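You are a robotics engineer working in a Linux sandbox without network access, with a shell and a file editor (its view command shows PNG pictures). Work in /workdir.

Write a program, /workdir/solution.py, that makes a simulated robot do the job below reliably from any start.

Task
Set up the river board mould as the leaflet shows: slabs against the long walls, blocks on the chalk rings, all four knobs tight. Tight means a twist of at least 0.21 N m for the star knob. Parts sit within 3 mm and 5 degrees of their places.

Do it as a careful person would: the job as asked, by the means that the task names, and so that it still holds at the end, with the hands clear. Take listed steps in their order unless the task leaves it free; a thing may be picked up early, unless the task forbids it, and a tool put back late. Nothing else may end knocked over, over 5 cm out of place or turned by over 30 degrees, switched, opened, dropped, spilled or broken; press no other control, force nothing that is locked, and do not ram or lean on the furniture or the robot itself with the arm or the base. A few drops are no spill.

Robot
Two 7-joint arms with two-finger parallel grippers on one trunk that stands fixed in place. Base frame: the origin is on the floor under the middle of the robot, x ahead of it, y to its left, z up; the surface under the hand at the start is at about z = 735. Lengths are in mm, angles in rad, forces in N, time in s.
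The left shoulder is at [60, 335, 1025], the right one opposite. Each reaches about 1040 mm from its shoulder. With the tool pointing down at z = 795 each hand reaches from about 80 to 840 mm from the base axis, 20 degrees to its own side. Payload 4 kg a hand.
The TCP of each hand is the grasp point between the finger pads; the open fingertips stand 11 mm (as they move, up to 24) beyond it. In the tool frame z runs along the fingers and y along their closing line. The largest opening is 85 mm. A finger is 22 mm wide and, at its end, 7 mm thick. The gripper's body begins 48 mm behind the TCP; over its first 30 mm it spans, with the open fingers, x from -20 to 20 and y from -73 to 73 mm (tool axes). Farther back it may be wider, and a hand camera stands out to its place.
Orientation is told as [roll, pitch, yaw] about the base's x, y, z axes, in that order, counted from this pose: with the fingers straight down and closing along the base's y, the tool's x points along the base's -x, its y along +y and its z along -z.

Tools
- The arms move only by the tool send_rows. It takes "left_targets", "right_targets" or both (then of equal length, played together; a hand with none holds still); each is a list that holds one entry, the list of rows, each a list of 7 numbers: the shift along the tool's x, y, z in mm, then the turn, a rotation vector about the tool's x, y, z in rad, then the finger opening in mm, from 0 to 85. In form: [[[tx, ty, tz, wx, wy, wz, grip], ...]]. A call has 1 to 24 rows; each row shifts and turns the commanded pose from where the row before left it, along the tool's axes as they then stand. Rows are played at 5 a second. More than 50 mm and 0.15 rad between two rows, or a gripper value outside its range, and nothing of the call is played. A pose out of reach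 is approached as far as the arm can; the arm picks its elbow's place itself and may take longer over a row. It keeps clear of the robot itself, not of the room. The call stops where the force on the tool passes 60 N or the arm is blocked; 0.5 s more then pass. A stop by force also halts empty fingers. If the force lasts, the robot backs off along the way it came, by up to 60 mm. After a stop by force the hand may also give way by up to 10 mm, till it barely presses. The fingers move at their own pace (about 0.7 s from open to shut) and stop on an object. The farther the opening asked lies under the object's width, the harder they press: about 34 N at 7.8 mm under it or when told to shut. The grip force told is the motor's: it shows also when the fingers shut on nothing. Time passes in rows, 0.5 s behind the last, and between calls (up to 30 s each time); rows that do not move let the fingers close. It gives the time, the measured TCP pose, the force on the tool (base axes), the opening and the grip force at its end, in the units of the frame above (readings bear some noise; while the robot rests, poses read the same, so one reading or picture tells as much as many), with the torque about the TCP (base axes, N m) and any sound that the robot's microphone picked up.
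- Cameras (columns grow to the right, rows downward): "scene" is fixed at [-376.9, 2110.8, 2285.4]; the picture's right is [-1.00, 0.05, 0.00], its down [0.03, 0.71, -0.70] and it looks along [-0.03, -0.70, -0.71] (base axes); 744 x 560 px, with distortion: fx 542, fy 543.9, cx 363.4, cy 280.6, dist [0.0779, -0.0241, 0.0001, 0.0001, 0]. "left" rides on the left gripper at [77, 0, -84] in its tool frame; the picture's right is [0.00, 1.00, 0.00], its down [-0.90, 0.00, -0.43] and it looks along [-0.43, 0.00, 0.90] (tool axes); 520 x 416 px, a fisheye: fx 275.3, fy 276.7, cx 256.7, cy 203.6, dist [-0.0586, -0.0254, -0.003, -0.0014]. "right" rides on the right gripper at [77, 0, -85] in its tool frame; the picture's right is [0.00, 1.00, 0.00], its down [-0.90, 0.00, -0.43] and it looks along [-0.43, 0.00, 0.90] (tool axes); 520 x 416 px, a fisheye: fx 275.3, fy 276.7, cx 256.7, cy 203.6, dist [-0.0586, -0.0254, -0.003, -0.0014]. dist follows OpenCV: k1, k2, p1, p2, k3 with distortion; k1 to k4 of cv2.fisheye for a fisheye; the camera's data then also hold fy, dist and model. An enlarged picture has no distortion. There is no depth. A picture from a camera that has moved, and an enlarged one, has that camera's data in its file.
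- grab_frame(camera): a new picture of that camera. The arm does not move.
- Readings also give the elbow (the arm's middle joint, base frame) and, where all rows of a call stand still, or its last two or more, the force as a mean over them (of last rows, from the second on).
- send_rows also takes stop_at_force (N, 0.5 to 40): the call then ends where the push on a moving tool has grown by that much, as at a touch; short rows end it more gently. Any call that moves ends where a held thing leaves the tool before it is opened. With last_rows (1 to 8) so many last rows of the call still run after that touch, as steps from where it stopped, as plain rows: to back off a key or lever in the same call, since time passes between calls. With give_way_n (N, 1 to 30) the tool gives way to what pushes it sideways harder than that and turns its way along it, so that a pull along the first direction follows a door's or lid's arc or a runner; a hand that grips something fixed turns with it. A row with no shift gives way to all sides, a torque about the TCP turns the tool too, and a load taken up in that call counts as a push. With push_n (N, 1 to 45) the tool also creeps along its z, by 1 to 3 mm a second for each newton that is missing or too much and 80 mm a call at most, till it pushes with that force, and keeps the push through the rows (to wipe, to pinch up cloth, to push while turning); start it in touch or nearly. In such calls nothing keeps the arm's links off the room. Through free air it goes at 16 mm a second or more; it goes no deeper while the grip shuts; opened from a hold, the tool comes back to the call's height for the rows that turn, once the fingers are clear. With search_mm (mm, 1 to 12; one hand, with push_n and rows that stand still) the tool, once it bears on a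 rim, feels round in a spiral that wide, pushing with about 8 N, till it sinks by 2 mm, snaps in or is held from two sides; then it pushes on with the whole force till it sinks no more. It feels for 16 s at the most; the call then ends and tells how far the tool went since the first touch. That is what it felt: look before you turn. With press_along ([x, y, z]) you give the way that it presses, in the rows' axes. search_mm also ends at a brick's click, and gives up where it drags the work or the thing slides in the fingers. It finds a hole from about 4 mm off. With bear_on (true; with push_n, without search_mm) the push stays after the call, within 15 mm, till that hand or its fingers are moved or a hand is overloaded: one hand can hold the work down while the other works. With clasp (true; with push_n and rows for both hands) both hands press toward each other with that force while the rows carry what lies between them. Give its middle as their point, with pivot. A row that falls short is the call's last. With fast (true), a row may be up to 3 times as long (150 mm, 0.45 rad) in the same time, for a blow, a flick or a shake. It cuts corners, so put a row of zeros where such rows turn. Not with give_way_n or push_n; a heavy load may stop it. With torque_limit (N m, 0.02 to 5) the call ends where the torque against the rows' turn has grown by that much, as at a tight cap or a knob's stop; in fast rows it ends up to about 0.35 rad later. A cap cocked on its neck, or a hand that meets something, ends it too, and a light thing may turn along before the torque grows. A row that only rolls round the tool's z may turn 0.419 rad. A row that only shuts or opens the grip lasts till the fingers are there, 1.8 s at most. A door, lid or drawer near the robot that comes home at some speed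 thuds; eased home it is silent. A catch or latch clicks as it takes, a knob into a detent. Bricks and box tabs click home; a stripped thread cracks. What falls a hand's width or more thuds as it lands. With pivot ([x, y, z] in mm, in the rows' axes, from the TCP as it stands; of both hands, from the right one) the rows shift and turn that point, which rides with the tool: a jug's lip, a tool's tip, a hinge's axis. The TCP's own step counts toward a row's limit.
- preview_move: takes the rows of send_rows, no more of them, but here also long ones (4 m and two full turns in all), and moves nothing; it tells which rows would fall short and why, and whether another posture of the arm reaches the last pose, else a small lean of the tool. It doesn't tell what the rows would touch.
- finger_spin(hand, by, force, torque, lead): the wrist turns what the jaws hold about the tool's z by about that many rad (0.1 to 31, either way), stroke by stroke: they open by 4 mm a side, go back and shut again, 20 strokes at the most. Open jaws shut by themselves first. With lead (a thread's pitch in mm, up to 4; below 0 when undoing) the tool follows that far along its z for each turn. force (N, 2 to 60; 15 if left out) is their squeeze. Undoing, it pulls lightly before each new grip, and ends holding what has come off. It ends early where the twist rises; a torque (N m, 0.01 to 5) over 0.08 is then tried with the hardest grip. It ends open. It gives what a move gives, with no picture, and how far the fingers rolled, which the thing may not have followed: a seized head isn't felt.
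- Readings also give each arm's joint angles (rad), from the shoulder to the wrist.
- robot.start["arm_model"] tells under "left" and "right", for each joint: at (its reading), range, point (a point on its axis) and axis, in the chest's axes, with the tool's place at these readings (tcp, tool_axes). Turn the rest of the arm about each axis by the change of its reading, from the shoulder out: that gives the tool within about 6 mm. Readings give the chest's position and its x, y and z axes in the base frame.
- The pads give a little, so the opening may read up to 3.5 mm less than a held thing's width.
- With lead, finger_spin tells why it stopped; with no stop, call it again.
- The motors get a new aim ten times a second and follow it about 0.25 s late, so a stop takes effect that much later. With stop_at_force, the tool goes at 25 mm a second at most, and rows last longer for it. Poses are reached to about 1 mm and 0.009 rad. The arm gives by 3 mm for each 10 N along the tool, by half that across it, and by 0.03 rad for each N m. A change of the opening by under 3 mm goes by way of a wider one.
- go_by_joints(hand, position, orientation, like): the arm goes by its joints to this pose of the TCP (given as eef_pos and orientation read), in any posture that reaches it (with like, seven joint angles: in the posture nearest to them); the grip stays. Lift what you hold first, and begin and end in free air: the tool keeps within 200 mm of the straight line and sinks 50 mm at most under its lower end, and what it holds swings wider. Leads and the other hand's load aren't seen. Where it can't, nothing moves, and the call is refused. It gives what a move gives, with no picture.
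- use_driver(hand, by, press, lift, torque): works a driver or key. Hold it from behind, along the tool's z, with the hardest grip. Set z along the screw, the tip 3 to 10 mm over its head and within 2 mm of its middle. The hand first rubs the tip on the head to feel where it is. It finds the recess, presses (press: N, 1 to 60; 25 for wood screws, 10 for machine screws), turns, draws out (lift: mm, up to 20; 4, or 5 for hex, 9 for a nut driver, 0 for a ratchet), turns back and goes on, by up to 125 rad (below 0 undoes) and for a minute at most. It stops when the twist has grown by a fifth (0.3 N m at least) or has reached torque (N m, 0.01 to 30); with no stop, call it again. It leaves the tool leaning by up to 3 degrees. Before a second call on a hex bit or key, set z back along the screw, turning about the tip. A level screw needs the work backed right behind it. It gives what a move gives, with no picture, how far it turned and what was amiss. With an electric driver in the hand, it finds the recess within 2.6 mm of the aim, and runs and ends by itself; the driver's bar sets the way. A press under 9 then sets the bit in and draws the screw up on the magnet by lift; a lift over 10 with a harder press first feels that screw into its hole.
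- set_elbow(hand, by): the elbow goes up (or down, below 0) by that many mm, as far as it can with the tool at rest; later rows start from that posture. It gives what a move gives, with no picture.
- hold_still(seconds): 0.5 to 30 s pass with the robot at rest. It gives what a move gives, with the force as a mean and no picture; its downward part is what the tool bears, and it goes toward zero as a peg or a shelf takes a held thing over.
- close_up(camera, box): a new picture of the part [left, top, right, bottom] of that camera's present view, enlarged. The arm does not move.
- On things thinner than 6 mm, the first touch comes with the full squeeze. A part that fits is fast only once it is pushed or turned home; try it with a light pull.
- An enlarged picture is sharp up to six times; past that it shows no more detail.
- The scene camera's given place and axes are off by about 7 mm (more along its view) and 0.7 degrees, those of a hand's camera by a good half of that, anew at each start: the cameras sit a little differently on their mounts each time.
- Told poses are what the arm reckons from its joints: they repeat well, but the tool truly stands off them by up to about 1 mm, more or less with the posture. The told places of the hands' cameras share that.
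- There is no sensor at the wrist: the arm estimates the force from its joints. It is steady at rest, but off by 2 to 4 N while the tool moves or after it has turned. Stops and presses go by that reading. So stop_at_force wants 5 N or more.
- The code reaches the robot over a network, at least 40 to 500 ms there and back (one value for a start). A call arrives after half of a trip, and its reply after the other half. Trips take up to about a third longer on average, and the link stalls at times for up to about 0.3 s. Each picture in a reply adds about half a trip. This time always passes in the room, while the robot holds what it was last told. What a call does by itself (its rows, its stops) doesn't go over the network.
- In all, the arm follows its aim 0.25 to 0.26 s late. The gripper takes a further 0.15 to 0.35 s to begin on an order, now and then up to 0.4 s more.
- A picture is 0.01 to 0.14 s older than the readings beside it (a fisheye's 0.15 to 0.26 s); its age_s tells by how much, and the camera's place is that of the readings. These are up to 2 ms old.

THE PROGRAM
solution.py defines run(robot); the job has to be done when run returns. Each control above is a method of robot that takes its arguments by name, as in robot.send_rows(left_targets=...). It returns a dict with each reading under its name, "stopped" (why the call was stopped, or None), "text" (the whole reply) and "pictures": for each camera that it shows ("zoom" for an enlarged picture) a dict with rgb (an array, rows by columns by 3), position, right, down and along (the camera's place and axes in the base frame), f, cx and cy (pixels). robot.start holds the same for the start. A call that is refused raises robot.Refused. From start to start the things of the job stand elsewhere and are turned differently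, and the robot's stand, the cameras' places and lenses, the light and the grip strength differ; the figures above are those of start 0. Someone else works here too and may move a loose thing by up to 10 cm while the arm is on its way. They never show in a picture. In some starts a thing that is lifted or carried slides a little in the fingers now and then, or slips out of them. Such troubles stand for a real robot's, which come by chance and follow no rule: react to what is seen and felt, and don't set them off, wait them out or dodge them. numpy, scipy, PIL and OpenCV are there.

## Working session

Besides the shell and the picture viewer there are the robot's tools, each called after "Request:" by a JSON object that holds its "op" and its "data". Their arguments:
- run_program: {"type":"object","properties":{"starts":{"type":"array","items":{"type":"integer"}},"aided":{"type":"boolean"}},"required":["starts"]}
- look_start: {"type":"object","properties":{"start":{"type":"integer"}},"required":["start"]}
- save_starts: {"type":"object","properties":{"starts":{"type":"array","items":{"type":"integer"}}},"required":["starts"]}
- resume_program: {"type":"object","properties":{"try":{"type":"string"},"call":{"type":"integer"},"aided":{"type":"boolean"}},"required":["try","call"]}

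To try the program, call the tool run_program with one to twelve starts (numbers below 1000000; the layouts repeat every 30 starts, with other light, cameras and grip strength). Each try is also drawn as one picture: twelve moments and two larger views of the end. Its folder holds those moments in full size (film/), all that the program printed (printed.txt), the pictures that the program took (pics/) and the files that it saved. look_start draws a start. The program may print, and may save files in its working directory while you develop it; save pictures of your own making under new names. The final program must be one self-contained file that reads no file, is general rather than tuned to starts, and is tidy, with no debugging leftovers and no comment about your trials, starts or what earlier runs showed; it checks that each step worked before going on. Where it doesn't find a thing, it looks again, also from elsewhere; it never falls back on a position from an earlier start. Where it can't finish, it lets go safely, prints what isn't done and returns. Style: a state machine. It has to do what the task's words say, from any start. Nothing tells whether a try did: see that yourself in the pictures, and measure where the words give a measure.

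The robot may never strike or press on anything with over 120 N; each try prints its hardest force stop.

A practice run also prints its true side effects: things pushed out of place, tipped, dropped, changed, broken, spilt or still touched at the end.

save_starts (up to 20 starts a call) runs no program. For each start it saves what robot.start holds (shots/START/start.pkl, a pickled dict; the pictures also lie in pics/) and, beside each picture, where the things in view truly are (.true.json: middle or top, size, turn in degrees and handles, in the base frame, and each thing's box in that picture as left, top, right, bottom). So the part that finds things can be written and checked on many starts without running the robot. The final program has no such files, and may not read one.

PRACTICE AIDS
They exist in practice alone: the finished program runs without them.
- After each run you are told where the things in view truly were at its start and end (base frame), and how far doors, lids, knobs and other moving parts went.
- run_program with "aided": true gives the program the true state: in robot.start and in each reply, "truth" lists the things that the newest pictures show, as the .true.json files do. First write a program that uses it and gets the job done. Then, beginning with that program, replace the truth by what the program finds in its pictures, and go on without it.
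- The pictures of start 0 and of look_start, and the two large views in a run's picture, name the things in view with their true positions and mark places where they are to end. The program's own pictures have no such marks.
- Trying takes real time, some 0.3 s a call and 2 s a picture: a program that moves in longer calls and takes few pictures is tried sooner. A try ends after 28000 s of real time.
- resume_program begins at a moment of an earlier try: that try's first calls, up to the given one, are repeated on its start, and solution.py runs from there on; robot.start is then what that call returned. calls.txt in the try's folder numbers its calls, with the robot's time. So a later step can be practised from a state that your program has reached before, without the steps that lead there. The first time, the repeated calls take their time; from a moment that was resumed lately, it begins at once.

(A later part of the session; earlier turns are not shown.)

```bash
cd /workdir && cat src/i_job.py
```

```text
# ---------------------------------------------------------------- the job, as a state machine

State = enum.Enum("State", "UNFOLD FIND_PLATE CALIBRATE SURVEY SEARCH FIND_MOULD CHOOSE APPROACH GRASP CARRY ALIGN INSERT "
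                           "RELEASE CHECK DRAG START_THREAD REGRIP SPIN TIGHTEN CHECK_KNOB INSPECT RECOVER PUT_ASIDE "
                           "HAND_OVER SET_DOWN FINISH DONE")

# Where the left hand looks from: x and y from the plate's middle, height and yaw. The right hand mirrors them.
PLATE_STATIONS = [(-20, 0, 915, 40), (-50, 0, 930, 160), (-20, 0, 915, 270)]
TABLE_STATIONS = [(-200, 70, 960, 20), (-170, 200, 970, 270), (30, 300, 970, 270), (30, 330, 970, 90), (-150, 380, 970, 90)]

MOST_SETBACKS, MOST_SURVEYS = 30, 5


class Job:
    """Each state has a method of its name, which does that step, checks it and gives the next state."""

    def __init__(self, robot):
        self.robot = robot
        self.arms = [Arm(robot, side) for side in ("left", "right")]
        self.arms[0].other, self.arms[1].other = self.arms[::-1]
        self.views = [View(robot.start["pictures"][arm.side], arm) for arm in self.arms]
        self.arm = self.bench = self.plan = self.dragging = self.part = self.held = self.inspected = None
        self.setbacks = 0
        self.tries = collections.Counter()

    def step(self, state):
        try:
            return getattr(self, state.name.lower())()
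        except (Setback, self.robot.Refused) as trouble:
            print(f"{state.name}: {trouble}")
            self.setbacks += 1
            if state is State.FINISH:
                return State.DONE
            return State.RECOVER if self.setbacks < MOST_SETBACKS + 4 else State.FINISH

    # ------------------------------------------------------------ getting about

    def unfold(self):
        for arm in self.arms:
            arm.unfold([420 + 40 * (self.setbacks % 3), (400 - 60 * (self.setbacks % 2)) * arm.sign, 1060])
        return State.FIND_PLATE

    def travel(self, arm, goal, **options):
        """Take a hand, with what it holds, over everything to a pose."""
        arm.raise_elbow()
        if self.bench is None or self.bench.board is None:
            arm.go(goal, **options)
        elif self.held is None or arm is not self.arm:
            arm.go(*route(arm, goal, self.bench.relief()), **options)
        else:
            kind = self.part.kind
            arm.go(*route(arm, goal, self.bench.relief(self.part), carrying_height(kind), carry(self.held, kind.hull)), **options)

    def park(self, arm):
        goal = pointing_down([480, 470 * arm.sign, 1000], 90 * arm.sign)
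        if apart(arm.tool, goal)[0] > 20:
            self.travel(arm, goal)

    def use(self, arm):
        self.park(arm.other)
        self.arm = arm

    def rise(self, height=SAFE_Z):
        """Take the fingertips straight up to a height."""
        self.arm.go(with_tips_at(self.arm.aim, self.arm.gap, height), step=16, rest=2)

    def look_from(self, place, yaw):
        """A picture from above a place, or from as near to it as the arm gets with ease."""
        arm, home = self.arm, np.array([420, 200 * self.arm.sign, place[2]])
        poses = [pointing_down(place + share * (home - place), yaw) for share in np.linspace(0, 1, 16)]
        if self.held is None:
            arm.opening = 85.0
        self.travel(arm, next((pose for pose in poses if arm.strain(pose) < 1), poses[-1]), rest=2)
        return arm.look()

    def look_from_station(self, x, y, z, yaw):
        middle = carry(self.bench.plate, PLATE_MIDDLE)
        return self.look_from(np.array([middle[0] + x, middle[1] + y * self.arm.sign, z]), yaw * self.arm.sign)

    def look_round(self, place, height=960, ahead=40, yaws=(60, 170, 280)):
        return [self.look_from(np.r_[place[:2] + ahead * about(EZ, yaw)[:2, 0], height], yaw) for yaw in self.arm.sign * np.array(yaws)]

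    def look_at(self, part):
        return self.arm.look(part.place, 44) if part.kind.round else self.arm.look()

    # ------------------------------------------------------------ finding things

    def find_plate(self):
        plate = None if self.tries["plate"] else spot_plate(self.views)
        self.tries["plate"] += 1
        if plate is None:
            self.views = []
            for arm in self.arms:
                self.use(arm)
                self.views += [self.look_from(np.array([x, 120 * arm.sign, 1020]), yaw * arm.sign)
                               for x, yaw in ((420, 0), (520, 60 + 30 * (self.tries["plate"] % 3)))]
            plate = spot_plate(self.views)
        if plate is None:
            raise Setback("the plate was not found")
        self.bench = Bench(plate)
        return State.CALIBRATE

    def calibrate(self):
        """Learn from the plate how each camera sits on its hand and how it shows colours, and look over the table."""
        bench, self.views = self.bench, []
        for arm in self.arms:
            self.use(arm)
            wide, near = [], []
            for station in PLATE_STATIONS:
                wide.append(self.look_from_station(*station))
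                near.append(arm.look(carry(bench.plate, 20 * EZ), 110))
            plate, quality = fit_camera(arm, bench.plate, wide + near)
            if quality < 0.6:
                self.bench = None
                raise Setback("the plate did not show clearly")
            bench.plate = plate
            self.views += wide + [self.look_from_station(*station) for station in TABLE_STATIONS]
        return self.take_stock()

    def survey(self):
        """Look over the whole table again."""
        self.views = []
        for arm in sorted(self.arms, key=lambda arm: arm is not self.arm):
            self.use(arm)
            sway = 25 * (self.tries["survey"] % 3 - 1)
            self.views += [self.look_from_station(x, y + sway, z, yaw + sway / 2) for x, y, z, yaw in PLATE_STATIONS + TABLE_STATIONS]
        self.tries["survey"] += 1
        self.bench.measure_plate(best_views(self.views, self.bench.plate[:3, 3]))
        return self.take_stock()

    def take_stock(self):
        bench = self.bench
        bench.map_surroundings(self.views)
        bench.parts = bench.seated()
        chart = Chart(self.views, bench.plate[:2, 3] - (265, 540), bench.plate[:2, 3] + (200, 560), 3.0)
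        for kind in KIT:
            bench.find(kind, chart)
        return State.CHOOSE

    def search(self):
        """Look round the place where a part was lost, then from farther out, and then over the whole table."""
        bench, kind, place, views = self.bench, self.part.kind, self.part.place, []
        known = len(bench.parts)
        for thorough, ring in enumerate([(), (985, -30, (310, 220, 130, 40))]):
            views += self.look_round(place, *ring)
            bench.find(kind, Chart(views, place[:2] - 220, place[:2] + 220, 2.5), thorough)
            if len(bench.parts) > known:
                self.views = views + self.views
                return State.CHOOSE
        return State.SURVEY if self.tries["survey"] < MOST_SURVEYS else State.CHOOSE

    def find_mould(self):
        """Look for the mould after it has been moved."""
        self.tries["mould"] += 1
        views = self.look_round(carry(self.bench.plate, PLATE_MIDDLE), 990)
        if self.tries["mould"] > 6 or not self.bench.find_plate_again(views):
            raise Setback("the mould was not found again")
        return State.CHOOSE if self.held is None else State.CARRY

    # ------------------------------------------------------------ choosing and fetching a part

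    def choose(self):
        """Pick the next step of the leaflet, the part for it and the hand."""
        bench, slots = self.bench, self.bench.open_slots()
        if self.setbacks >= MOST_SETBACKS:
            return State.FINISH
        rounds = 1 if bench.goals(KNOB) else 2
        slack = [knob for knob in bench.seated(KNOB) if knob.screwing.times_tight < rounds]
        if slack:
            self.part = min(slack, key=lambda knob: knob.screwing.arm is not self.arm)
            self.tries[self.part.slot] += 1
            return State.REGRIP if self.tries[self.part.slot] < 5 else State.FINISH
        if (not slots or slots[0].kind is BAR and not bench.seated(BAR)) and self.inspected != len(slots):
            return State.INSPECT
        if not slots:
            return State.FINISH
        kind, self.inspected = slots[0].kind, None
        self.tries[kind] += 1
        if self.tries[kind] > 3 * KIT[kind] + 6:
            return State.FINISH
        parts = [part for part in bench.loose(kind) if bench.on_plate(part)] or bench.loose(kind)
        if not parts:
            return State.SURVEY if self.tries["survey"] < MOST_SURVEYS else State.FINISH
        return self.choose_move(parts)

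    def choose_move(self, parts):
        """Find the move that brings one of these parts on, or that clears the way for it."""
        bench, arms, kind = self.bench, self.arms, parts[0].kind
        for self.part in parts if kind is SLAB else []:
            self.dragging = plan_slab_drag(bench, arms, self.part)
            if self.dragging:
                return State.DRAG
        self.part = parts[self.tries[kind] % len(parts)]
        strays = [part for part in bench.loose() if part.kind is not kind and bench.on_plate(part)]
        self.plan = plan_away(bench, arms, strays) or plan_next(bench, arms, parts)
        if self.plan is None and kind in (SLAB, BAR) and self.part.tilt < 3:
            self.dragging = plan_freeing(bench, arms, self.part)
            if self.dragging:
                return State.DRAG
        self.plan = self.plan or plan_away(bench, arms, bench.hemming(self.part))
        if self.plan is None:
            bench.parts.remove(self.part)
            return State.SEARCH
        self.part = self.plan.part
        return State.APPROACH

    def approach(self):
        """Go over the part and see where it lies now."""
        bench, part = self.bench, self.part
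        self.use(self.plan.arm)
        for _ in range(3):
            self.arm.opening = self.plan.opening
            above = over_part(self.plan)
            self.travel(self.arm, above, rest=2)
            if not self.relocate(part, self.look_at(part)):
                bench.parts.remove(part)
                return State.SEARCH
            drop = self.plan.drop
            goals = bench.goals(part.kind) if drop.slot else [] if drop.taking else [(None, drop.target)]
            self.plan = plan_move(bench, [self.arm], [part], goals)
            if self.plan is None:
                return State.CHOOSE
            distance, angle = apart(over_part(self.plan), above)
            if distance < 20 and angle < 20:
                return State.GRASP
        return State.CHOOSE

    def relocate(self, part, view):
        """Fit a part anew in a fresh picture, and in the earlier ones too if it has not moved. False if it is gone."""
        bench = self.bench
        pose, rating = bench.locate(part.kind, part.pose, [view], part)
        if rating > 0.4 and part.tilt > 1 and size(pose[:3, 3] - part.place) < 5:
            pose = bench.locate(part.kind, pose, [view] + best_views(self.views, part.place, 3), part)[0]
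        if rating > 0.4:
            part.pose, part.rating = pose, rating
        return rating > 0.4

    def grasp(self):
        arm, plan, part = self.arm, self.plan, self.part
        arm.opening = plan.opening
        arm.settle(over_part(plan))
        arm.move(plan.tool, step=5, stop_at_force=10)
        if apart(arm.tool, plan.tool)[0] > 3:
            raise Setback(f"a finger met something beside a {self.part.kind.name}")
        arm.grip(plan.hold.width - 12)
        if not self.grips():
            raise Setback(f"the fingers did not close on a {self.part.kind.name}")
        part.pose = squared(part.pose, arm.tool, plan.held)
        if plan.drop.slot:
            self.bench.fit_gripped(part, arm.tool, self.look_at(part))
        arm.strength, self.held = arm.squeeze, inverse(arm.tool) @ part.pose
        arm.go(shifted(arm.aim, 30 * EZ), step=10)
        return State.CARRY

    def grips(self):
        """Whether the fingers stand as they would on the part."""
        spare = self.arm.gap - self.plan.hold.width
        return (-7.0 if self.part.kind is KNOB else -3.5) < spare < 2.5 and self.arm.squeeze > 5

    def carry(self):
        seat = self.seat()
        self.travel(self.arm, lifted(seat, self.part.kind, seat @ self.held), rest=2)
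        if not self.grips():
            raise Setback(f"a {self.part.kind.name} slipped out")
        return State.ALIGN if self.plan.drop.slot else State.HAND_OVER if self.plan.drop.taking else State.SET_DOWN

    def seat(self):
        """The tool's pose when the held part is at its place."""
        drop = self.plan.drop
        if drop.slot is None:
            return drop.tool
        target = landing(drop.slot, self.bench.target(drop.slot))
        return Part(self.part.kind, drop.tool @ self.held).nearest_way(target) @ inverse(self.held)

    # ------------------------------------------------------------ putting it in place

    def align(self):
        """Measure the part in the fingers and its place below, and bring the one just over the other."""
        arm, bench, part, slot = self.arm, self.bench, self.part, self.plan.drop.slot
        for _ in range(4):
            part.pose = arm.tool @ self.held
            views = [arm.look()] + ([self.look_at(part)] if part.kind.round else [])
            if bench.fit_held(part, arm.tool, views[-1]) and self.tries[part, "slid"] < 3:
                self.tries[part, "slid"] += 1
                return State.PUT_ASIDE
            self.held = inverse(arm.tool) @ part.pose
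            if not bench.measure_plate(views):
                return State.FIND_MOULD
            for guide in bench.guides(part.kind):
                bench.refresh(guide, views)
            above = shifted(self.seat(), (slot.entry + (20 if part.kind.round else 7)) * EZ)
            if arm.strain(above) == math.inf or bench.relief(part).room(shifted(self.seat(), 2.5 * EZ), arm.gap) < 0:
                raise Setback(f"the {part.kind.name} cannot be put down as it is held")
            distance, angle = apart(arm.tool, above)
            if distance < 2.5 and angle < 1.5:
                arm.settle(above)
                return State.INSERT
            arm.go(above, step=12, rest=2)
        raise Setback(f"the {part.kind.name} could not be lined up")

    def insert(self):
        """Lower the part, slowly where it enters its guides and where it lands."""
        arm, kind, entry, seat = self.arm, self.part.kind, self.plan.drop.slot.entry, self.seat()
        if kind is KNOB:
            arm.sink(seat, (entry + 3, 5), (entry - 3, 2))
            if abs(arm.tool[2, 3] - seat[2, 3] - entry) > 4:
                raise Setback("the knob did not meet its stud")
            return State.START_THREAD
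        entered = arm.sink(seat, (entry + 3, 5)) and (not entry or arm.wriggle(seat, entry + 2, max(entry - 4, 0)))
        if entered:
            arm.sink(seat, (4, 5), (-2, 2))
        if arm.tool[2, 3] - seat[2, 3] > 3 or not self.grips():
            raise Setback(f"the {kind.name} did not go down")
        self.part.pose = arm.tool @ self.held
        return State.RELEASE

    def release(self):
        self.held = None
        self.arm.grip(self.plan.drop.opening)
        self.rise(max(SAFE_Z, top_of(self.part) + 15))
        return State.CHECK

    def check(self):
        """See where the part has ended up."""
        bench, part, view = self.bench, self.part, self.look_at(self.part)
        rating, goals = 0.0, [goal for goal in bench.goals(part.kind) if size(goal[1][:3, 3] - part.place) < 25]
        for slot, target in goals:
            if not part.kind.round and bench.measure_plate([view]):
                target = bench.target(slot)
            level = frame([*part.place[:2], target[2, 3]], swing(part.pose[:3, 2], EZ) @ part.pose[:3, :3])
            pose, rating = best_fit(part.kind, [level], [view], bench.blockers(part), level_play(8, 10), 4.0,
                                    part.kind.seated_edges, 0.8)
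            if rating > 0.5:
                part.pose, part.rating = grooves_sorted(part.kind, pose, [view]), rating
                part.slot = slot if part.sits_at(target) else None
        if rating <= 0.5 and not self.relocate(part, view):
            bench.parts.remove(part)
            return State.SEARCH
        return State.CHOOSE

    def drag(self):
        """Slide a part with the fingertips: a slab to its wall, or a part away from what hems it in."""
        drag, part = self.dragging, self.part
        self.use(drag.arm)
        arm, lying = drag.arm, part.pose
        arm.opening = DRAG_GAP
        self.travel(arm, shifted(drag.tools[0], 50 * EZ), rest=2)
        if not self.relocate(part, arm.look()):
            self.bench.parts.remove(part)
            return State.SEARCH
        if apart(part.pose, lying)[0] > 3:
            return State.CHOOSE
        start, *onward = (shifted(tool, part.place - lying[:3, 3]) for tool in drag.tools)
        arm.sink(start, (5, 5), (0.5, 2))
        if arm.tool[2, 3] - start[2, 3] > 3:
            raise Setback(f"the fingertips did not come down on the {part.kind.name}")
        arm.move(*(shifted(tool, -DRAG_DEPTH * EZ) for tool in [start] + onward), step=4)
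        arm.go(shifted(arm.aim, 7 * EZ), step=2)
        self.rise()
        starts = [part_way(part.pose, drag.goal, share) for share in np.linspace(0, 1, 5)]
        part.pose = best_fit(part.kind, starts, [arm.look()], self.bench.blockers(part), level_play(8, 10), 4.0)[0]
        return State.CHECK

    # ------------------------------------------------------------ knobs

    def start_thread(self):
        """Press the knob on its stud and turn it until the thread takes it down."""
        arm, knob, slot, strokes = self.arm, self.part, self.plan.drop.slot, self.plan.drop.strokes
        seat, sweep = self.bench.target(slot), min(180, strokes.high - strokes.low)
        if (arm.tool @ self.held)[2, 3] - seat[2, 3] > slot.entry - 1.5:
            arm.press([arm.aim] * 2, 6, search_mm=3)
        axis = frame(((arm.tool @ self.held)[:3, 3] + seat[:3, 3]) / 2)
        arm.press([axis @ frame(rot=about(EZ, -angle)) @ inverse(axis) @ arm.aim
                   for angle in np.linspace(0, sweep, math.ceil(sweep / 8.3) + 1)[1:]], 5)
        knob.pose = arm.tool @ self.held
        if knob.place[2] - seat[2, 3] > 8.5:
            raise Setback("the knob's thread did not take")
        knob.slot, self.held = slot, None
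        knob.screwing = Screwing(arm, strokes, knob, seat)
        return State.SPIN

    def regrip(self):
        """Come down round a knob that is on its stud."""
        knob, screwing = self.part, self.part.screwing
        self.use(screwing.arm)
        arm, screwing.angle = self.arm, screwing.strokes.high - 30
        arm.opening = KNOB_OPENING
        self.travel(arm, screwing.tool(screwing.angle, 40), rest=2)
        if not self.measure_knob():
            return State.FIND_MOULD
        arm.move(screwing.tool(screwing.angle, screwing.height), step=5, stop_at_force=10)
        if apart(arm.tool, screwing.tool(screwing.angle, screwing.height))[0] > 3:
            raise Setback("a finger met the knob")
        return State.TIGHTEN

    def measure_knob(self):
        """See how high the knob stands on its stud and how its star is turned. False if the mould has moved."""
        bench, knob, views = self.bench, self.part, [self.arm.look(), self.look_at(self.part)]
        if not bench.measure_plate(views):
            return False
        seat = bench.target(knob.slot)
        starts = [seat @ frame(height * EZ, about(EZ, spin)) for height in (0, 5) for spin in (0, 20, 40)]
        pose, rating = best_fit(KNOB, starts, views[1:], bench.blockers(knob), stiffness([0.4, 0.4, 3], [0.1, 0.1, 10]), 3.0)
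        if rating < 0.35:
            raise Setback("the knob does not show on its stud")
        knob.pose = pose
        knob.screwing.note(seat)
        return True

    def spin(self):
        """Run the knob down with a light grip, until it stays behind in the fingers."""
        while self.part.screwing.turned < 14 * 360:
            if not self.part.screwing.stroke():
                return State.TIGHTEN
        self.let_go_of_knob()
        return State.FINISH

    def tighten(self):
        """Turn on with a firm grip. The star only forces the fingers apart at about twice the twist that is asked."""
        if not self.part.screwing.forces_fingers_apart():
            return State.SPIN
        self.let_go_of_knob()
        return State.CHECK_KNOB

    def check_knob(self):
        """A knob only counts as tight if it sits on its bar."""
        if not self.measure_knob():
            return State.FIND_MOULD
        if self.part.screwing.height > (2.5 if self.part.screwing.turned < 5 * 360 else 4.5):
            raise Setback("a knob binds before it is down")
        self.part.screwing.times_tight += 1
        return State.CHOOSE

    def let_go_of_knob(self):
        self.arm.grip(KNOB_OPENING)
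        self.rise(top_of(self.part) + 25)

    # ------------------------------------------------------------ trouble, and the end

    def recover(self):
        """Back straight up, and go on from what the hand holds."""
        arm, part = self.arm, self.part
        if arm:
            arm.failures.append(arm.goal)
        for each in self.arms:
            each.back_out()
        if self.held is not None and self.grips():
            self.tries[part] += 1
            arm.go(lifted(arm.aim, part.kind, arm.aim @ self.held), step=10)
            return State.CARRY if self.tries[part] % 2 and self.plan.drop.slot else State.PUT_ASIDE
        lost = self.held is not None
        if lost:
            part.pose, self.held = arm.tool @ self.held, None
            self.bench.parts.remove(part)
        if arm:
            arm.grip(max(arm.opening, arm.gap + 4 * (arm.squeeze > 2)))
            self.rise(SAFE_Z + 20)
        if self.bench is None or self.bench.board is None:
            return State.UNFOLD
        return State.SEARCH if lost else State.CHOOSE

    def put_aside(self):
        """Choose a free spot of the board for the held part, so that it can be taken anew."""
        spots = [(None, spot) for spot in free_spots(self.bench, self.part, 8)
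                 if self.plan.drop.slot or apart(spot, self.plan.drop.target)[0] > 20]
        drop = plan_drop(self.arm, self.part.kind, self.plan.hold, spots, self.bench.relief(self.part))
        if drop is NO_DROP:
            raise Setback("there is no free spot")
        self.plan = self.plan._replace(drop=drop)
        return State.CARRY

    def hand_over(self):
        """Let the other hand take a part that had rolled over, so that it can be set down upright."""
        giver, taker, part, hold = self.arm, self.arm.other, self.part, self.plan.drop.taking
        taker.opening, leaving = hold.width + HANDING_PLAY, taker
        self.travel(taker, backed_off(giver.tool @ self.held @ hold.pose), rest=2)
        starts = [giver.tool @ frame(rot=about(EY, swung)) @ self.held for swung in (0, -6, 6, -14, 14)]
        part.pose = best_fit(part.kind, starts, [giver.look(), taker.look()], [], stiffness([3, 1, 5], [1, 8, 1], giver.tool[:3, :3]))[0]
        tool = part.pose @ hold.pose
        try:
            taker.go(backed_off(tool, 55), step=15)
            if taker.move(tool, step=5, stop_at_force=TOUCH) and taker.grip(hold.width - 12) and abs(taker.gap - hold.width) < 4:
                self.arm, self.held, leaving = taker, inverse(hold.pose), giver
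                self.plan = self.plan._replace(arm=taker, hold=hold, held=self.held)
        finally:
            leaving.grip(max(leaving.opening, leaving.gap + HANDING_PLAY / 2))
            leaving.go(backed_off(leaving.aim), step=15)
            self.park(leaving)
        if leaving is taker or not self.grips():
            raise Setback(f"the {part.kind.name} was not handed over")
        return State.PUT_ASIDE

    def set_down(self):
        """Put the part on its free spot by touch, however it may have slid, and press it level."""
        arm, part, drop = self.arm, self.part, self.plan.drop
        arm.sink(drop.tool, (25, 5), (-2, 3))
        arm.press([arm.aim] * 3, TOUCH)
        if arm.tool[2, 3] - drop.tool[2, 3] > part.kind.depths[0] + 3 or not self.grips():
            raise Setback(f"the {part.kind.name} did not come to stand")
        part.pose, part.moved_aside = drop.tool @ self.plan.held, True
        return State.RELEASE

    def inspect(self):
        """Look the mould over before the bars go on, and at the end. What is off its place counts as loose again."""
        bench = self.bench
        views = self.look_round(carry(bench.plate, PLATE_MIDDLE), 915)
        if not bench.measure_plate(views):
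            return State.FIND_MOULD
        for part in bench.seated(LEVEL) if bench.seated(BAR) else bench.seated(SLAB) + bench.seated(BLOCK):
            if not (bench.refresh(part, views) and part.sits_at(bench.target(part.slot), 0.4)):
                part.slot = None
        self.inspected = len(bench.open_slots())
        return State.CHOOSE

    def finish(self):
        """Let go of whatever is still held where it touches down, take the hands away and tell what is left."""
        undone = [slot.name for slot in (self.bench.open_slots() if self.bench else LEAFLET)]
        undone += [f"tightening the {knob.slot.name}" for knob in (self.bench.seated(KNOB) if self.bench else [])
                   if not knob.screwing.times_tight]
        print("Not done: " + ", ".join(undone) if undone else "The mould is set up.")
        if self.held is not None:
            self.arm.sink(self.arm.aim, (TABLE_Z - self.arm.aim[2, 3], 4))
            self.release()
        for arm in self.arms:
            self.park(arm)
        return State.DONE


def run(robot):
    job, state = Job(robot), State.UNFOLD
    while state is not State.DONE:
        state = job.step(state)
```

```bash
cd /workdir && cat src/h_plan.py src/h_screw.py
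```

```text
# ---------------------------------------------------------------- planning how a part is held and moved

SAFE_Z, NEAREST_X = 850.0, 260.0
SLAB_STANDOFF = 17.5
PAD_BITE, MOST_LEAN = 6.0, 60
MEETING, HANDING_RUN_UP, HANDING_PLAY, HANDS_APART = (500.0, 0.0, 1010.0), 120.0, 24.0, 15.0
DRAG_GAP, DRAG_LAG, DRAG_DEPTH = 40.0, 1.5, 3.5


class Hold:
    """A way to hold a part that has rolled by some angle: this far from its middle, leaning about the line of closing.

    Where the lean is more than the hand can have over the board, the part is set down with a tilt that makes up for it.
    """

    def __init__(self, kind, roll, flip, offset, lean, depth):
        section = kind.cloud[np.abs(kind.cloud[:, 0] - offset) < 11] @ about(EX, roll)
        (_, low, bottom), (_, high, top) = section.min(0), section.max(0)
        self.roll, self.offset, self.lean, self.width, self.tilt = roll, offset, lean, high - low, max(0, lean - MOST_LEAN)
        corner = PAD_BITE * abs(math.cos(math.radians(lean))) + 11 * abs(math.sin(math.radians(lean)))
        height = max(top - depth + PAD_BITE, bottom + 2 + corner) * (1 if lean <= 90 else -1)
        pinch = frame([offset, (low + high) / 2, height], about(EZ, flip) @ about(EY, lean) @ TOOL_DOWN)
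        self.pose = frame(rot=about(EX, roll)) @ pinch @ frame((PAD_BITE - tip_reach(self.width)) * EZ)
        lean = min(abs(lean), 50)
        self.cost = 25 * (offset / kind.length) ** 2 + lean / 25 + (lean / 30) ** 2 + self.tilt / 20
        self.cost += 0.5 * (depth < kind.depths[0])


@functools.cache
def holds(kind, roll=0):
    """The steep leans are for round parts that lie on their rim or upside down. A knob only rights itself from a small tilt."""
    if kind.round:
        choices = [0], (0, -5, 5), (-20, -10, 0, 10, 15, 20, 30, 45, 60, 75, 150 if kind is KNOB else 90)
    else:
        choices = (0, 180), np.linspace(-1, 1, 13) * min(kind.length / 2 - 10, 90), (-20, -10, 0, 10, 20, 30, 40)
    return [Hold(kind, roll, *choice) for choice in itertools.product(*choices, kind.depths[:1] if roll else kind.depths)]


def carrying_height(kind):
    """How high a part's underside is carried, so that it clears the studs even after a slide and a swing."""
    return SAFE_Z + 8 + 0.16 * kind.length


def lifted(tool, kind, pose):
    """The tool's pose when it holds the part that was at this pose high enough to carry it."""
    return shifted(tool, max(0.0, carrying_height(kind) - carry(pose, kind.hull)[:, 2].min()) * EZ)


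def with_tips_at(tool, gap, height):
    """The tool's pose, raised if need be until no part of the gripper is under a height."""
    return shifted(tool, max(0.0, height - carry(tool, gripper_points(round(gap)))[:, 2].min()) * EZ)


def top_of(part):
    return carry(part.pose, part.kind.hull)[:, 2].max()


def cramp(play, wanted):
    """The cost of having fewer mm of play than wanted."""
    return 0.35 * max(0.0, wanted - play) ** 2 if play > 0 else math.inf


class Strokes:
    """The angles between which an arm can turn a knob that stands at a pose; it turns from high to low."""

    def __init__(self, arm, hold, pose):
        self.arm, self.hold = arm, hold
        angles = arm.middle_yaw(pose @ hold.pose) + np.arange(-150, 151, 10)
        easy = [(angle, arm.strain(self.tool(pose[:3, 3], angle)) < 1.6) for angle in angles]
        runs = [[angle for angle, _ in run] for able, run in itertools.groupby(easy, lambda entry: entry[1]) if able]
        self.low, *_, self.high = max(runs + [[0.0]], key=len) * 2
        self.cost = 400 / (self.high - self.low) if self.high - self.low >= 100 else math.inf

    def tool(self, place, angle):
        return frame(place, about(EZ, angle)) @ self.hold.pose


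Drop = collections.namedtuple("Drop", "cost slot target tool opening strokes taking", defaults=[None] * 6)
Plan = collections.namedtuple("Plan", "cost arm part hold held tool opening drop")
Drag = collections.namedtuple("Drag", "cost arm tools goal")
NO_DROP = Drop(math.inf)
by_cost = operator.attrgetter("cost")


def landing(slot, target):
    """Where a part is let go. A slab stays a finger's thickness off its wall."""
    return target @ frame(SLAB_STANDOFF * EY) if slot and slot.kind is SLAB else target


def backed_off(tool, distance=HANDING_RUN_UP):
    return tool @ frame(-distance * EZ)


@functools.cache
def meetings(kind, hold):
    """The upright holds that leave room for the hand with this one, each with the part's pose between the two hands."""
    giver = cKDTree(carry(hold.pose, gripper_points(round(hold.width + HANDING_PLAY))))
    found = []
    for taking in holds(kind):
        points = carry(taking.pose, gripper_points(round(taking.width + HANDING_PLAY))[::3])
        if (50 < abs(taking.offset - hold.offset) < 95 and 70 < angle_between(hold.pose[:3, 2], taking.pose[:3, 2]) < 125
                and giver.query(points, distance_upper_bound=HANDS_APART)[0].min() == math.inf):
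            rot = swing(hold.pose[:3, 2] + taking.pose[:3, 2], -EZ)
            found.append((taking, frame(-rot @ (hold.pose + taking.pose)[:3, 3] / 2, rot)))
    return found


def plan_handing(arm, kind, hold):
    """The cheapest way to offer a part that is held rolled over to the other hand, which takes it upright."""
    best = NO_DROP
    for (taking, between), yaw in itertools.product(meetings(kind, hold), range(0, 360, 20)):
        pose = frame(MEETING, about(EZ, yaw)) @ between
        hands = [(arm, pose @ hold.pose), (arm.other, pose @ taking.pose)]
        if taking.cost < best.cost and all(tool[1, 2] * hand.sign < -0.35 for hand, tool in hands):
            cost = taking.cost + sum(hand.reluctance(tool) + hand.strain(backed_off(tool)) for hand, tool in hands)
            best = min(best, Drop(cost, None, pose, hands[0][1], hold.width + HANDING_PLAY, taking=taking), key=by_cost)
    return best


def plan_drop(arm, kind, hold, goals, relief):
    """The cheapest way to put a part, held like this, at one of the goals (slot or None, pose)."""
    if hold.roll:
        return plan_handing(arm, kind, hold)
    options = []
    for slot, target in goals:
        target, strokes = landing(slot, target), None
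        ways = spun(target, *kind.spins)
        if slot and (hold.lean > 30 + 10 * (not kind.round) or kind is KNOB and hold.offset):
            continue
        if slot and kind is KNOB:
            strokes = Strokes(arm, hold, shifted(target, 35 * EZ))
            ways = [frame(target[:3, 3], about(EZ, strokes.high))]
        if hold.tilt:
            ways = [kind.lying(way[:3, :3] @ about(EY, -hold.tilt), target[:3, 3] - kind.height / 2 * EZ) for way in ways]
        for way in ways:
            tool = way @ hold.pose
            cost = strokes.cost if strokes else arm.reluctance(tool) + arm.strain(lifted(tool, kind, way))
            options.append(Drop(cost + 0.001 * size(arm.to_wrist(tool)), slot, target, tool, None, strokes))
    best = NO_DROP
    for option in sorted(options, key=by_cost):
        if option.cost >= best.cost:
            break
        room = relief.room(option.tool, hold.width)
        opening = hold.width + 2 * np.clip(room - 1, 2, 6)
        best = min(best, option._replace(cost=option.cost + cramp(room, 4), opening=opening), key=by_cost)
    return best


def plan_move(bench, arms, parts, goals, skews=(0,)):
    """The cheapest way for one of the arms to take one of the parts, all of a kind, to one of the goals, or None."""
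    kind, emptied = parts[0].kind, bench.relief(*parts)
    around = functools.cache(bench.relief)
    drops = functools.cache(lambda arm, hold: plan_drop(arm, kind, hold, goals, emptied))
    options = []
    grasps = [(part, hold) for part in parts for hold in holds(kind, part.roll)]
    for (part, hold), spin, skew in itertools.product(grasps, kind.spins, skews):
        tool = part.pose @ frame(rot=about(EZ, spin) @ about(EX, skew)) @ hold.pose
        if tool[2, 2] < -0.7 and not (kind.round and abs(tool[2, 1]) > 0.14):
            cost = hold.cost + (skew / 6) ** 2 + 8 * (1 + tool[2, 2]) + 20 * max(0.0, 0.52 - part.rating)
            cost += 0.8 * (kind is KNOB and spin % 60 > 0)
            held = inverse(hold.pose) @ frame(rot=about(EZ, -spin))
            for arm in arms:
                distance, angle = apart(arm.tool, tool)
                strain = arm.reluctance(tool) + arm.strain(lifted(tool, kind, part.pose))
                options.append(Plan(cost + strain + distance / 1000 + angle / 500, arm, part, hold, held, tool, None, None))
    best = Plan(math.inf, *[None] * 7)
    for option in sorted(options, key=by_cost):
        if option.cost >= best.cost:
            break
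        drop = drops(option.arm, option.hold)
        if option.cost + drop.cost < best.cost:
            width = option.hold.width
            play, spare = max((min(spare, around(option.part).room(option.tool, width + 2 * spare) + 0.5), spare)
                              for spare in (8, 6, 4, 3, 2, 1))
            option = option._replace(cost=option.cost + drop.cost + cramp(play, 5), opening=width + 2 * spare, drop=drop)
            best = min(best, option, key=by_cost)
    if best.part is None and len(skews) == 1 and not kind.round:
        return plan_move(bench, arms, parts, goals, (-10, -6, 6, 10))
    return best if best.part else None


def free_spots(bench, part, count=5):
    """Poses on the board where a part can stand with room for the fingers round it, handiest and roomiest first."""
    kind, relief = part.kind, bench.relief(part)
    grid = np.c_[np.mgrid[-1:1:41j, -1:1:15j].reshape(2, -1).T, np.zeros(41 * 15)]
    spots = []
    for x, y, yaw in itertools.product(range(-140, 141, 10), range(-340, 341, 10), (0,) if kind.round else (0, 90)):
        pose = bench.board @ frame([x, y, kind.height / 2], about(EZ, yaw))
        for margin, cost in ((24, 0), (13, 200)):
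            footprint = grid * [kind.length / 2 + (margin if kind.round else 4), kind.width / 2 + margin, 0]
            if relief.under(carry(pose, footprint), 3).max() < BOARD_Z + 1 < relief.under(carry(pose, 0.9 * kind.hull)).min() + 2:
                spots.append((cost + size(pose[:2, 3] - (450, 0)), pose))
                break
    chosen = []
    for _, pose in sorted(spots, key=lambda spot: spot[0]):
        if len(chosen) < count and all(apart(pose, other)[0] > 70 or apart(pose, other)[1] > 45 for other in chosen):
            chosen.append(pose)
    return chosen


def plan_detour(bench, arms, part, goals):
    """A move of a part to a free spot from which it can go on to one of the goals, if there are any; or None."""
    if part.roll:
        return plan_move(bench, arms, [part], [])
    plans = []
    for spot in free_spots(bench, part):
        plan = plan_move(bench, arms, [part], [(None, spot)])
        if plan and goals:
            lying, part.pose = part.pose, spot
            onward = plan_move(bench, arms, [part], goals)
            part.pose = lying
            plan = onward and plan._replace(cost=plan.cost + onward.cost)
        if plan:
            plans.append(plan)
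    return min(plans, key=by_cost, default=None)


def plan_next(bench, arms, parts):
    """The best move for one of the parts: straight to a place in the mould or, where that is hard, to a free spot."""
    goals = bench.goals(parts[0].kind)
    upright = [part for part in parts if part.tilt < 30]
    direct = plan_move(bench, arms, upright, goals) if upright else None
    if direct and (direct.cost < 7.5 or direct.part.moved_aside):
        return direct
    plans = [plan_detour(bench, arms, part, goals) for part in parts]
    return min(filter(None, plans + [direct]), key=by_cost, default=None)


def plan_away(bench, arms, parts):
    """A move to a free spot for the first of these parts that can be moved; or None."""
    return next(filter(None, (plan_detour(bench, arms, part, []) for part in parts)), None)


def over_part(plan):
    """The tool's pose before a grasp: backed off upward, square to the line of closing."""
    way = unit(EZ - plan.tool[2, 1] * plan.tool[:3, 1])
    rise = with_tips_at(plan.tool, plan.opening, max(top_of(plan.part) + 15, 812))[2, 3] - plan.tool[2, 3]
    return shifted(plan.tool, way * rise / way[2])


def squared(pose, tool, held):
    """A part's pose once the pads have shut on it and turned it square to them, as it is meant to be held."""
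    actual = inverse(tool) @ pose
    swung = turn_of(actual[:3, :3] @ held[:3, :3].T)[1]
    return tool @ frame([actual[0, 3], held[1, 3], actual[2, 3]], turn(swung * EY) @ held[:3, :3])


def lies_in_mould(slab, target):
    """Whether a slab lies flat in the mould, from where it can be slid to its place."""
    x, y, z = carry(inverse(target), slab.place)
    return abs(x) < 5 and -2 < y < 30 and abs(z) < 3 and slab.tilt < 3 and apart(slab.pose, target)[1] < 12


def plan_drag(bench, arms, part, goals):
    """How to slide a flat part through some poses with the fingertips pressed on its top; or None."""
    relief, options = bench.relief(part), []
    for arm, yaw, aside, lean in itertools.product(arms, (90, 270), (-3, 3, -7, 7), (0, -12, 12, -24, 24)):
        reach = tip_reach(DRAG_GAP) + 11 * abs(math.tan(math.radians(lean)))
        touch = frame([0, aside, part.kind.height / 2], about(EZ, yaw) @ about(EY, lean) @ TOOL_DOWN) @ frame(-reach * EZ)
        tools = [pose @ touch for pose in [part.pose] + goals]
        cost = sum(map(arm.reluctance, tools + [shifted(tools[0], 70 * EZ)])) + abs(lean) / 20 + abs(aside) / 10
        cost += sum(apart(arm.tool, tools[0])) / 300
        if cost < math.inf:
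            options.append(Drag(cost + cramp(min(relief.room(tool, DRAG_GAP) for tool in tools), 3), arm, tools, goals[-1]))
    return min((option for option in options if option.cost < math.inf), key=by_cost, default=None)


def plan_slab_drag(bench, arms, slab):
    """The drag that brings a slab which lies in the mould against its wall; or None. It aims a little beyond."""
    for _, target in bench.goals(SLAB):
        if lies_in_mould(slab, target):
            beyond = DRAG_LAG * unit((target[:3, 3] - slab.place) * [1, 1, 0]) - target[:3, 1]
            drag = plan_drag(bench, arms, slab, [shifted(target, beyond)])
            return drag and drag._replace(goal=target)
    return None


def plan_freeing(bench, arms, part):
    """A drag, lengthwise and then sideways, that takes a flat part away from what hems it in; or None."""
    relief, lying = bench.relief(part), part.pose
    for along, aside in itertools.product((0, 60, -60, 120, -120, 190, -190), (17, -17, 35, -35, 0)):
        goals = [lying @ frame([along, 0, 0]), lying @ frame([along, aside, 0])]
        swept = np.vstack([carry(part_way(a, b, share), part.kind.cloud[::20])
                           for a, b in zip([lying] + goals, goals) for share in (0.4, 0.7, 1.0)])
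        if (relief.under(swept) < swept[:, 2].min() + 2).all() and swept[:, 0].min() > NEAREST_X:
            drag, part.pose = plan_drag(bench, arms, part, goals), goals[-1]
            onward = drag and plan_move(bench, arms, [part], bench.goals(part.kind))
            part.pose = lying
            if onward and onward.cost < 8:
                return drag
    return None


def route(arm, goal, relief, lowest=SAFE_Z, load=np.zeros((0, 3))):
    """Waypoints that take the gripper, and the points of its load, over everything to a goal."""
    points = np.vstack([gripper_points(round(arm.gap))[::5], load])

    def over(pose, height):
        return shifted(pose, max(0.0, height - carry(pose, points)[:, 2].min()) * EZ)

    def faults(waypoints):
        poses = arm.path(waypoints, 46.0)[len(arm.path(waypoints[:1], 46.0)):len(arm.path(waypoints[:-1], 46.0))]
        touching = [(cloud[:, 2] < relief.under(cloud, 7) + 5).any() for cloud in (carry(pose, points) for pose in poses)]
        return sum(touching) + sum(arm.strain(pose) == math.inf for pose in poses)

    routes = []
    for height in (lowest, lowest + 35, lowest + 70):
        up, down = over(arm.aim, height), over(goal, height)
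        hubs = [frame([450, np.clip(pose[1, 3], -200, 200), max(up[2, 3], down[2, 3])], pose[:3, :3]) for pose in (up, down)]
        for waypoints in ([up, down, goal], [up, *hubs, down, goal]):
            routes.append((faults(waypoints), waypoints))
            if not routes[-1][0]:
                return waypoints
    return min(routes, key=lambda entry: entry[0])[1]


# ---------------------------------------------------------------- turning a knob

KNOB_OPENING, FULL_SQUEEZE_AT = 41.0, 7.8
RUNNING_GRIP, TIGHTENING_GRIP = 9.0, 21.0


class Screwing:
    """A knob on its stud, and the strokes of the hand that turns it. Angles fall as it is done up."""

    def __init__(self, arm, strokes, knob, seat):
        self.arm, self.strokes, self.knob = arm, strokes, knob
        self.angle, self.turned, self.times_tight = self.hand_angle(strokes.high - 130), 0.0, 0
        self.note(seat)

    def note(self, seat):
        """Take over the knob's pose as it was last measured."""
        self.seat = seat[:3, 3]
        self.flats, self.height = heading(self.knob.pose[:3, 0]), self.knob.place[2] - self.seat[2]

    def hand_angle(self, near):
        return near + wrapped(heading((self.arm.tool @ inverse(self.strokes.hold.pose))[:3, 0]) - near)

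    def tool(self, angle, height):
        return self.strokes.tool(self.seat + max(height, 0.0) * EZ, angle)

    def sweep(self, to, carrying, **options):
        """Turn the hand to an angle; with the knob in its fingers it follows the thread down."""
        count = math.ceil(abs(to - self.angle) / (8.3 if self.strokes.hold.lean else 17.0 if carrying else 23.5))
        sunk = carrying * KNOB_PITCH * (self.angle - to) / 360
        through = self.arm.play([self.tool(self.angle + u * (to - self.angle), self.height - u * sunk)
                                 for u in np.linspace(0, 1, count + 1)], **options)
        if not through:
            to = self.hand_angle((self.angle + to) / 2)
        if carrying:
            self.turned += self.angle - to
            self.height -= KNOB_PITCH * (self.angle - to) / 360
            self.flats = to + np.interp(self.arm.gap, [KNOB_FLATS + 0.8, KNOB_FLATS + 2.4, KNOB_TIPS], [0, 15, 30])
            self.knob.pose = frame(self.seat + max(self.height, 0.0) * EZ, about(EZ, self.flats))
        self.angle = to
        return through

    def take_hold(self, force):
        """Open, go back to the start of a stroke and shut on two flats of the star with a force."""
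        arm = self.arm
        arm.grip(KNOB_OPENING)
        if not self.sweep(self.strokes.high - (self.strokes.high - self.flats) % 60, False):
            raise Setback("the open fingers met something at a knob")
        if size((arm.tool - arm.aim)[:2, 3]) > 1.3:
            arm.go(arm.aim)
        arm.grip(KNOB_FLATS - FULL_SQUEEZE_AT * min(1.0, force / arm.strength))
        if not KNOB_FLATS - 1.5 < arm.gap < KNOB_TIPS + 1.5:
            raise Setback("the fingers did not close on the knob")

    def stroke(self):
        """One light stroke. False if the knob did not keep up with the fingers."""
        self.take_hold(RUNNING_GRIP)
        gap, room = self.arm.gap, self.angle - self.strokes.low
        through = self.sweep(self.angle - room + (room - 30) % 60, True, torque_limit=0.8)
        return through and abs(self.arm.gap - gap) < 0.9

    def forces_fingers_apart(self):
        """Turn in small steps with a firm grip. True once the star, held by its flats, rides the fingers open."""
        self.take_hold(TIGHTENING_GRIP)
        on_flats = False
        for _ in range(int(min(130, self.angle - self.strokes.low) // 8)):
            on_flats |= self.arm.gap < KNOB_FLATS + 1.0
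            self.sweep(self.angle - 8, True)
            if on_flats and self.arm.gap > KNOB_FLATS + 1.4:
                return True
        return False
```

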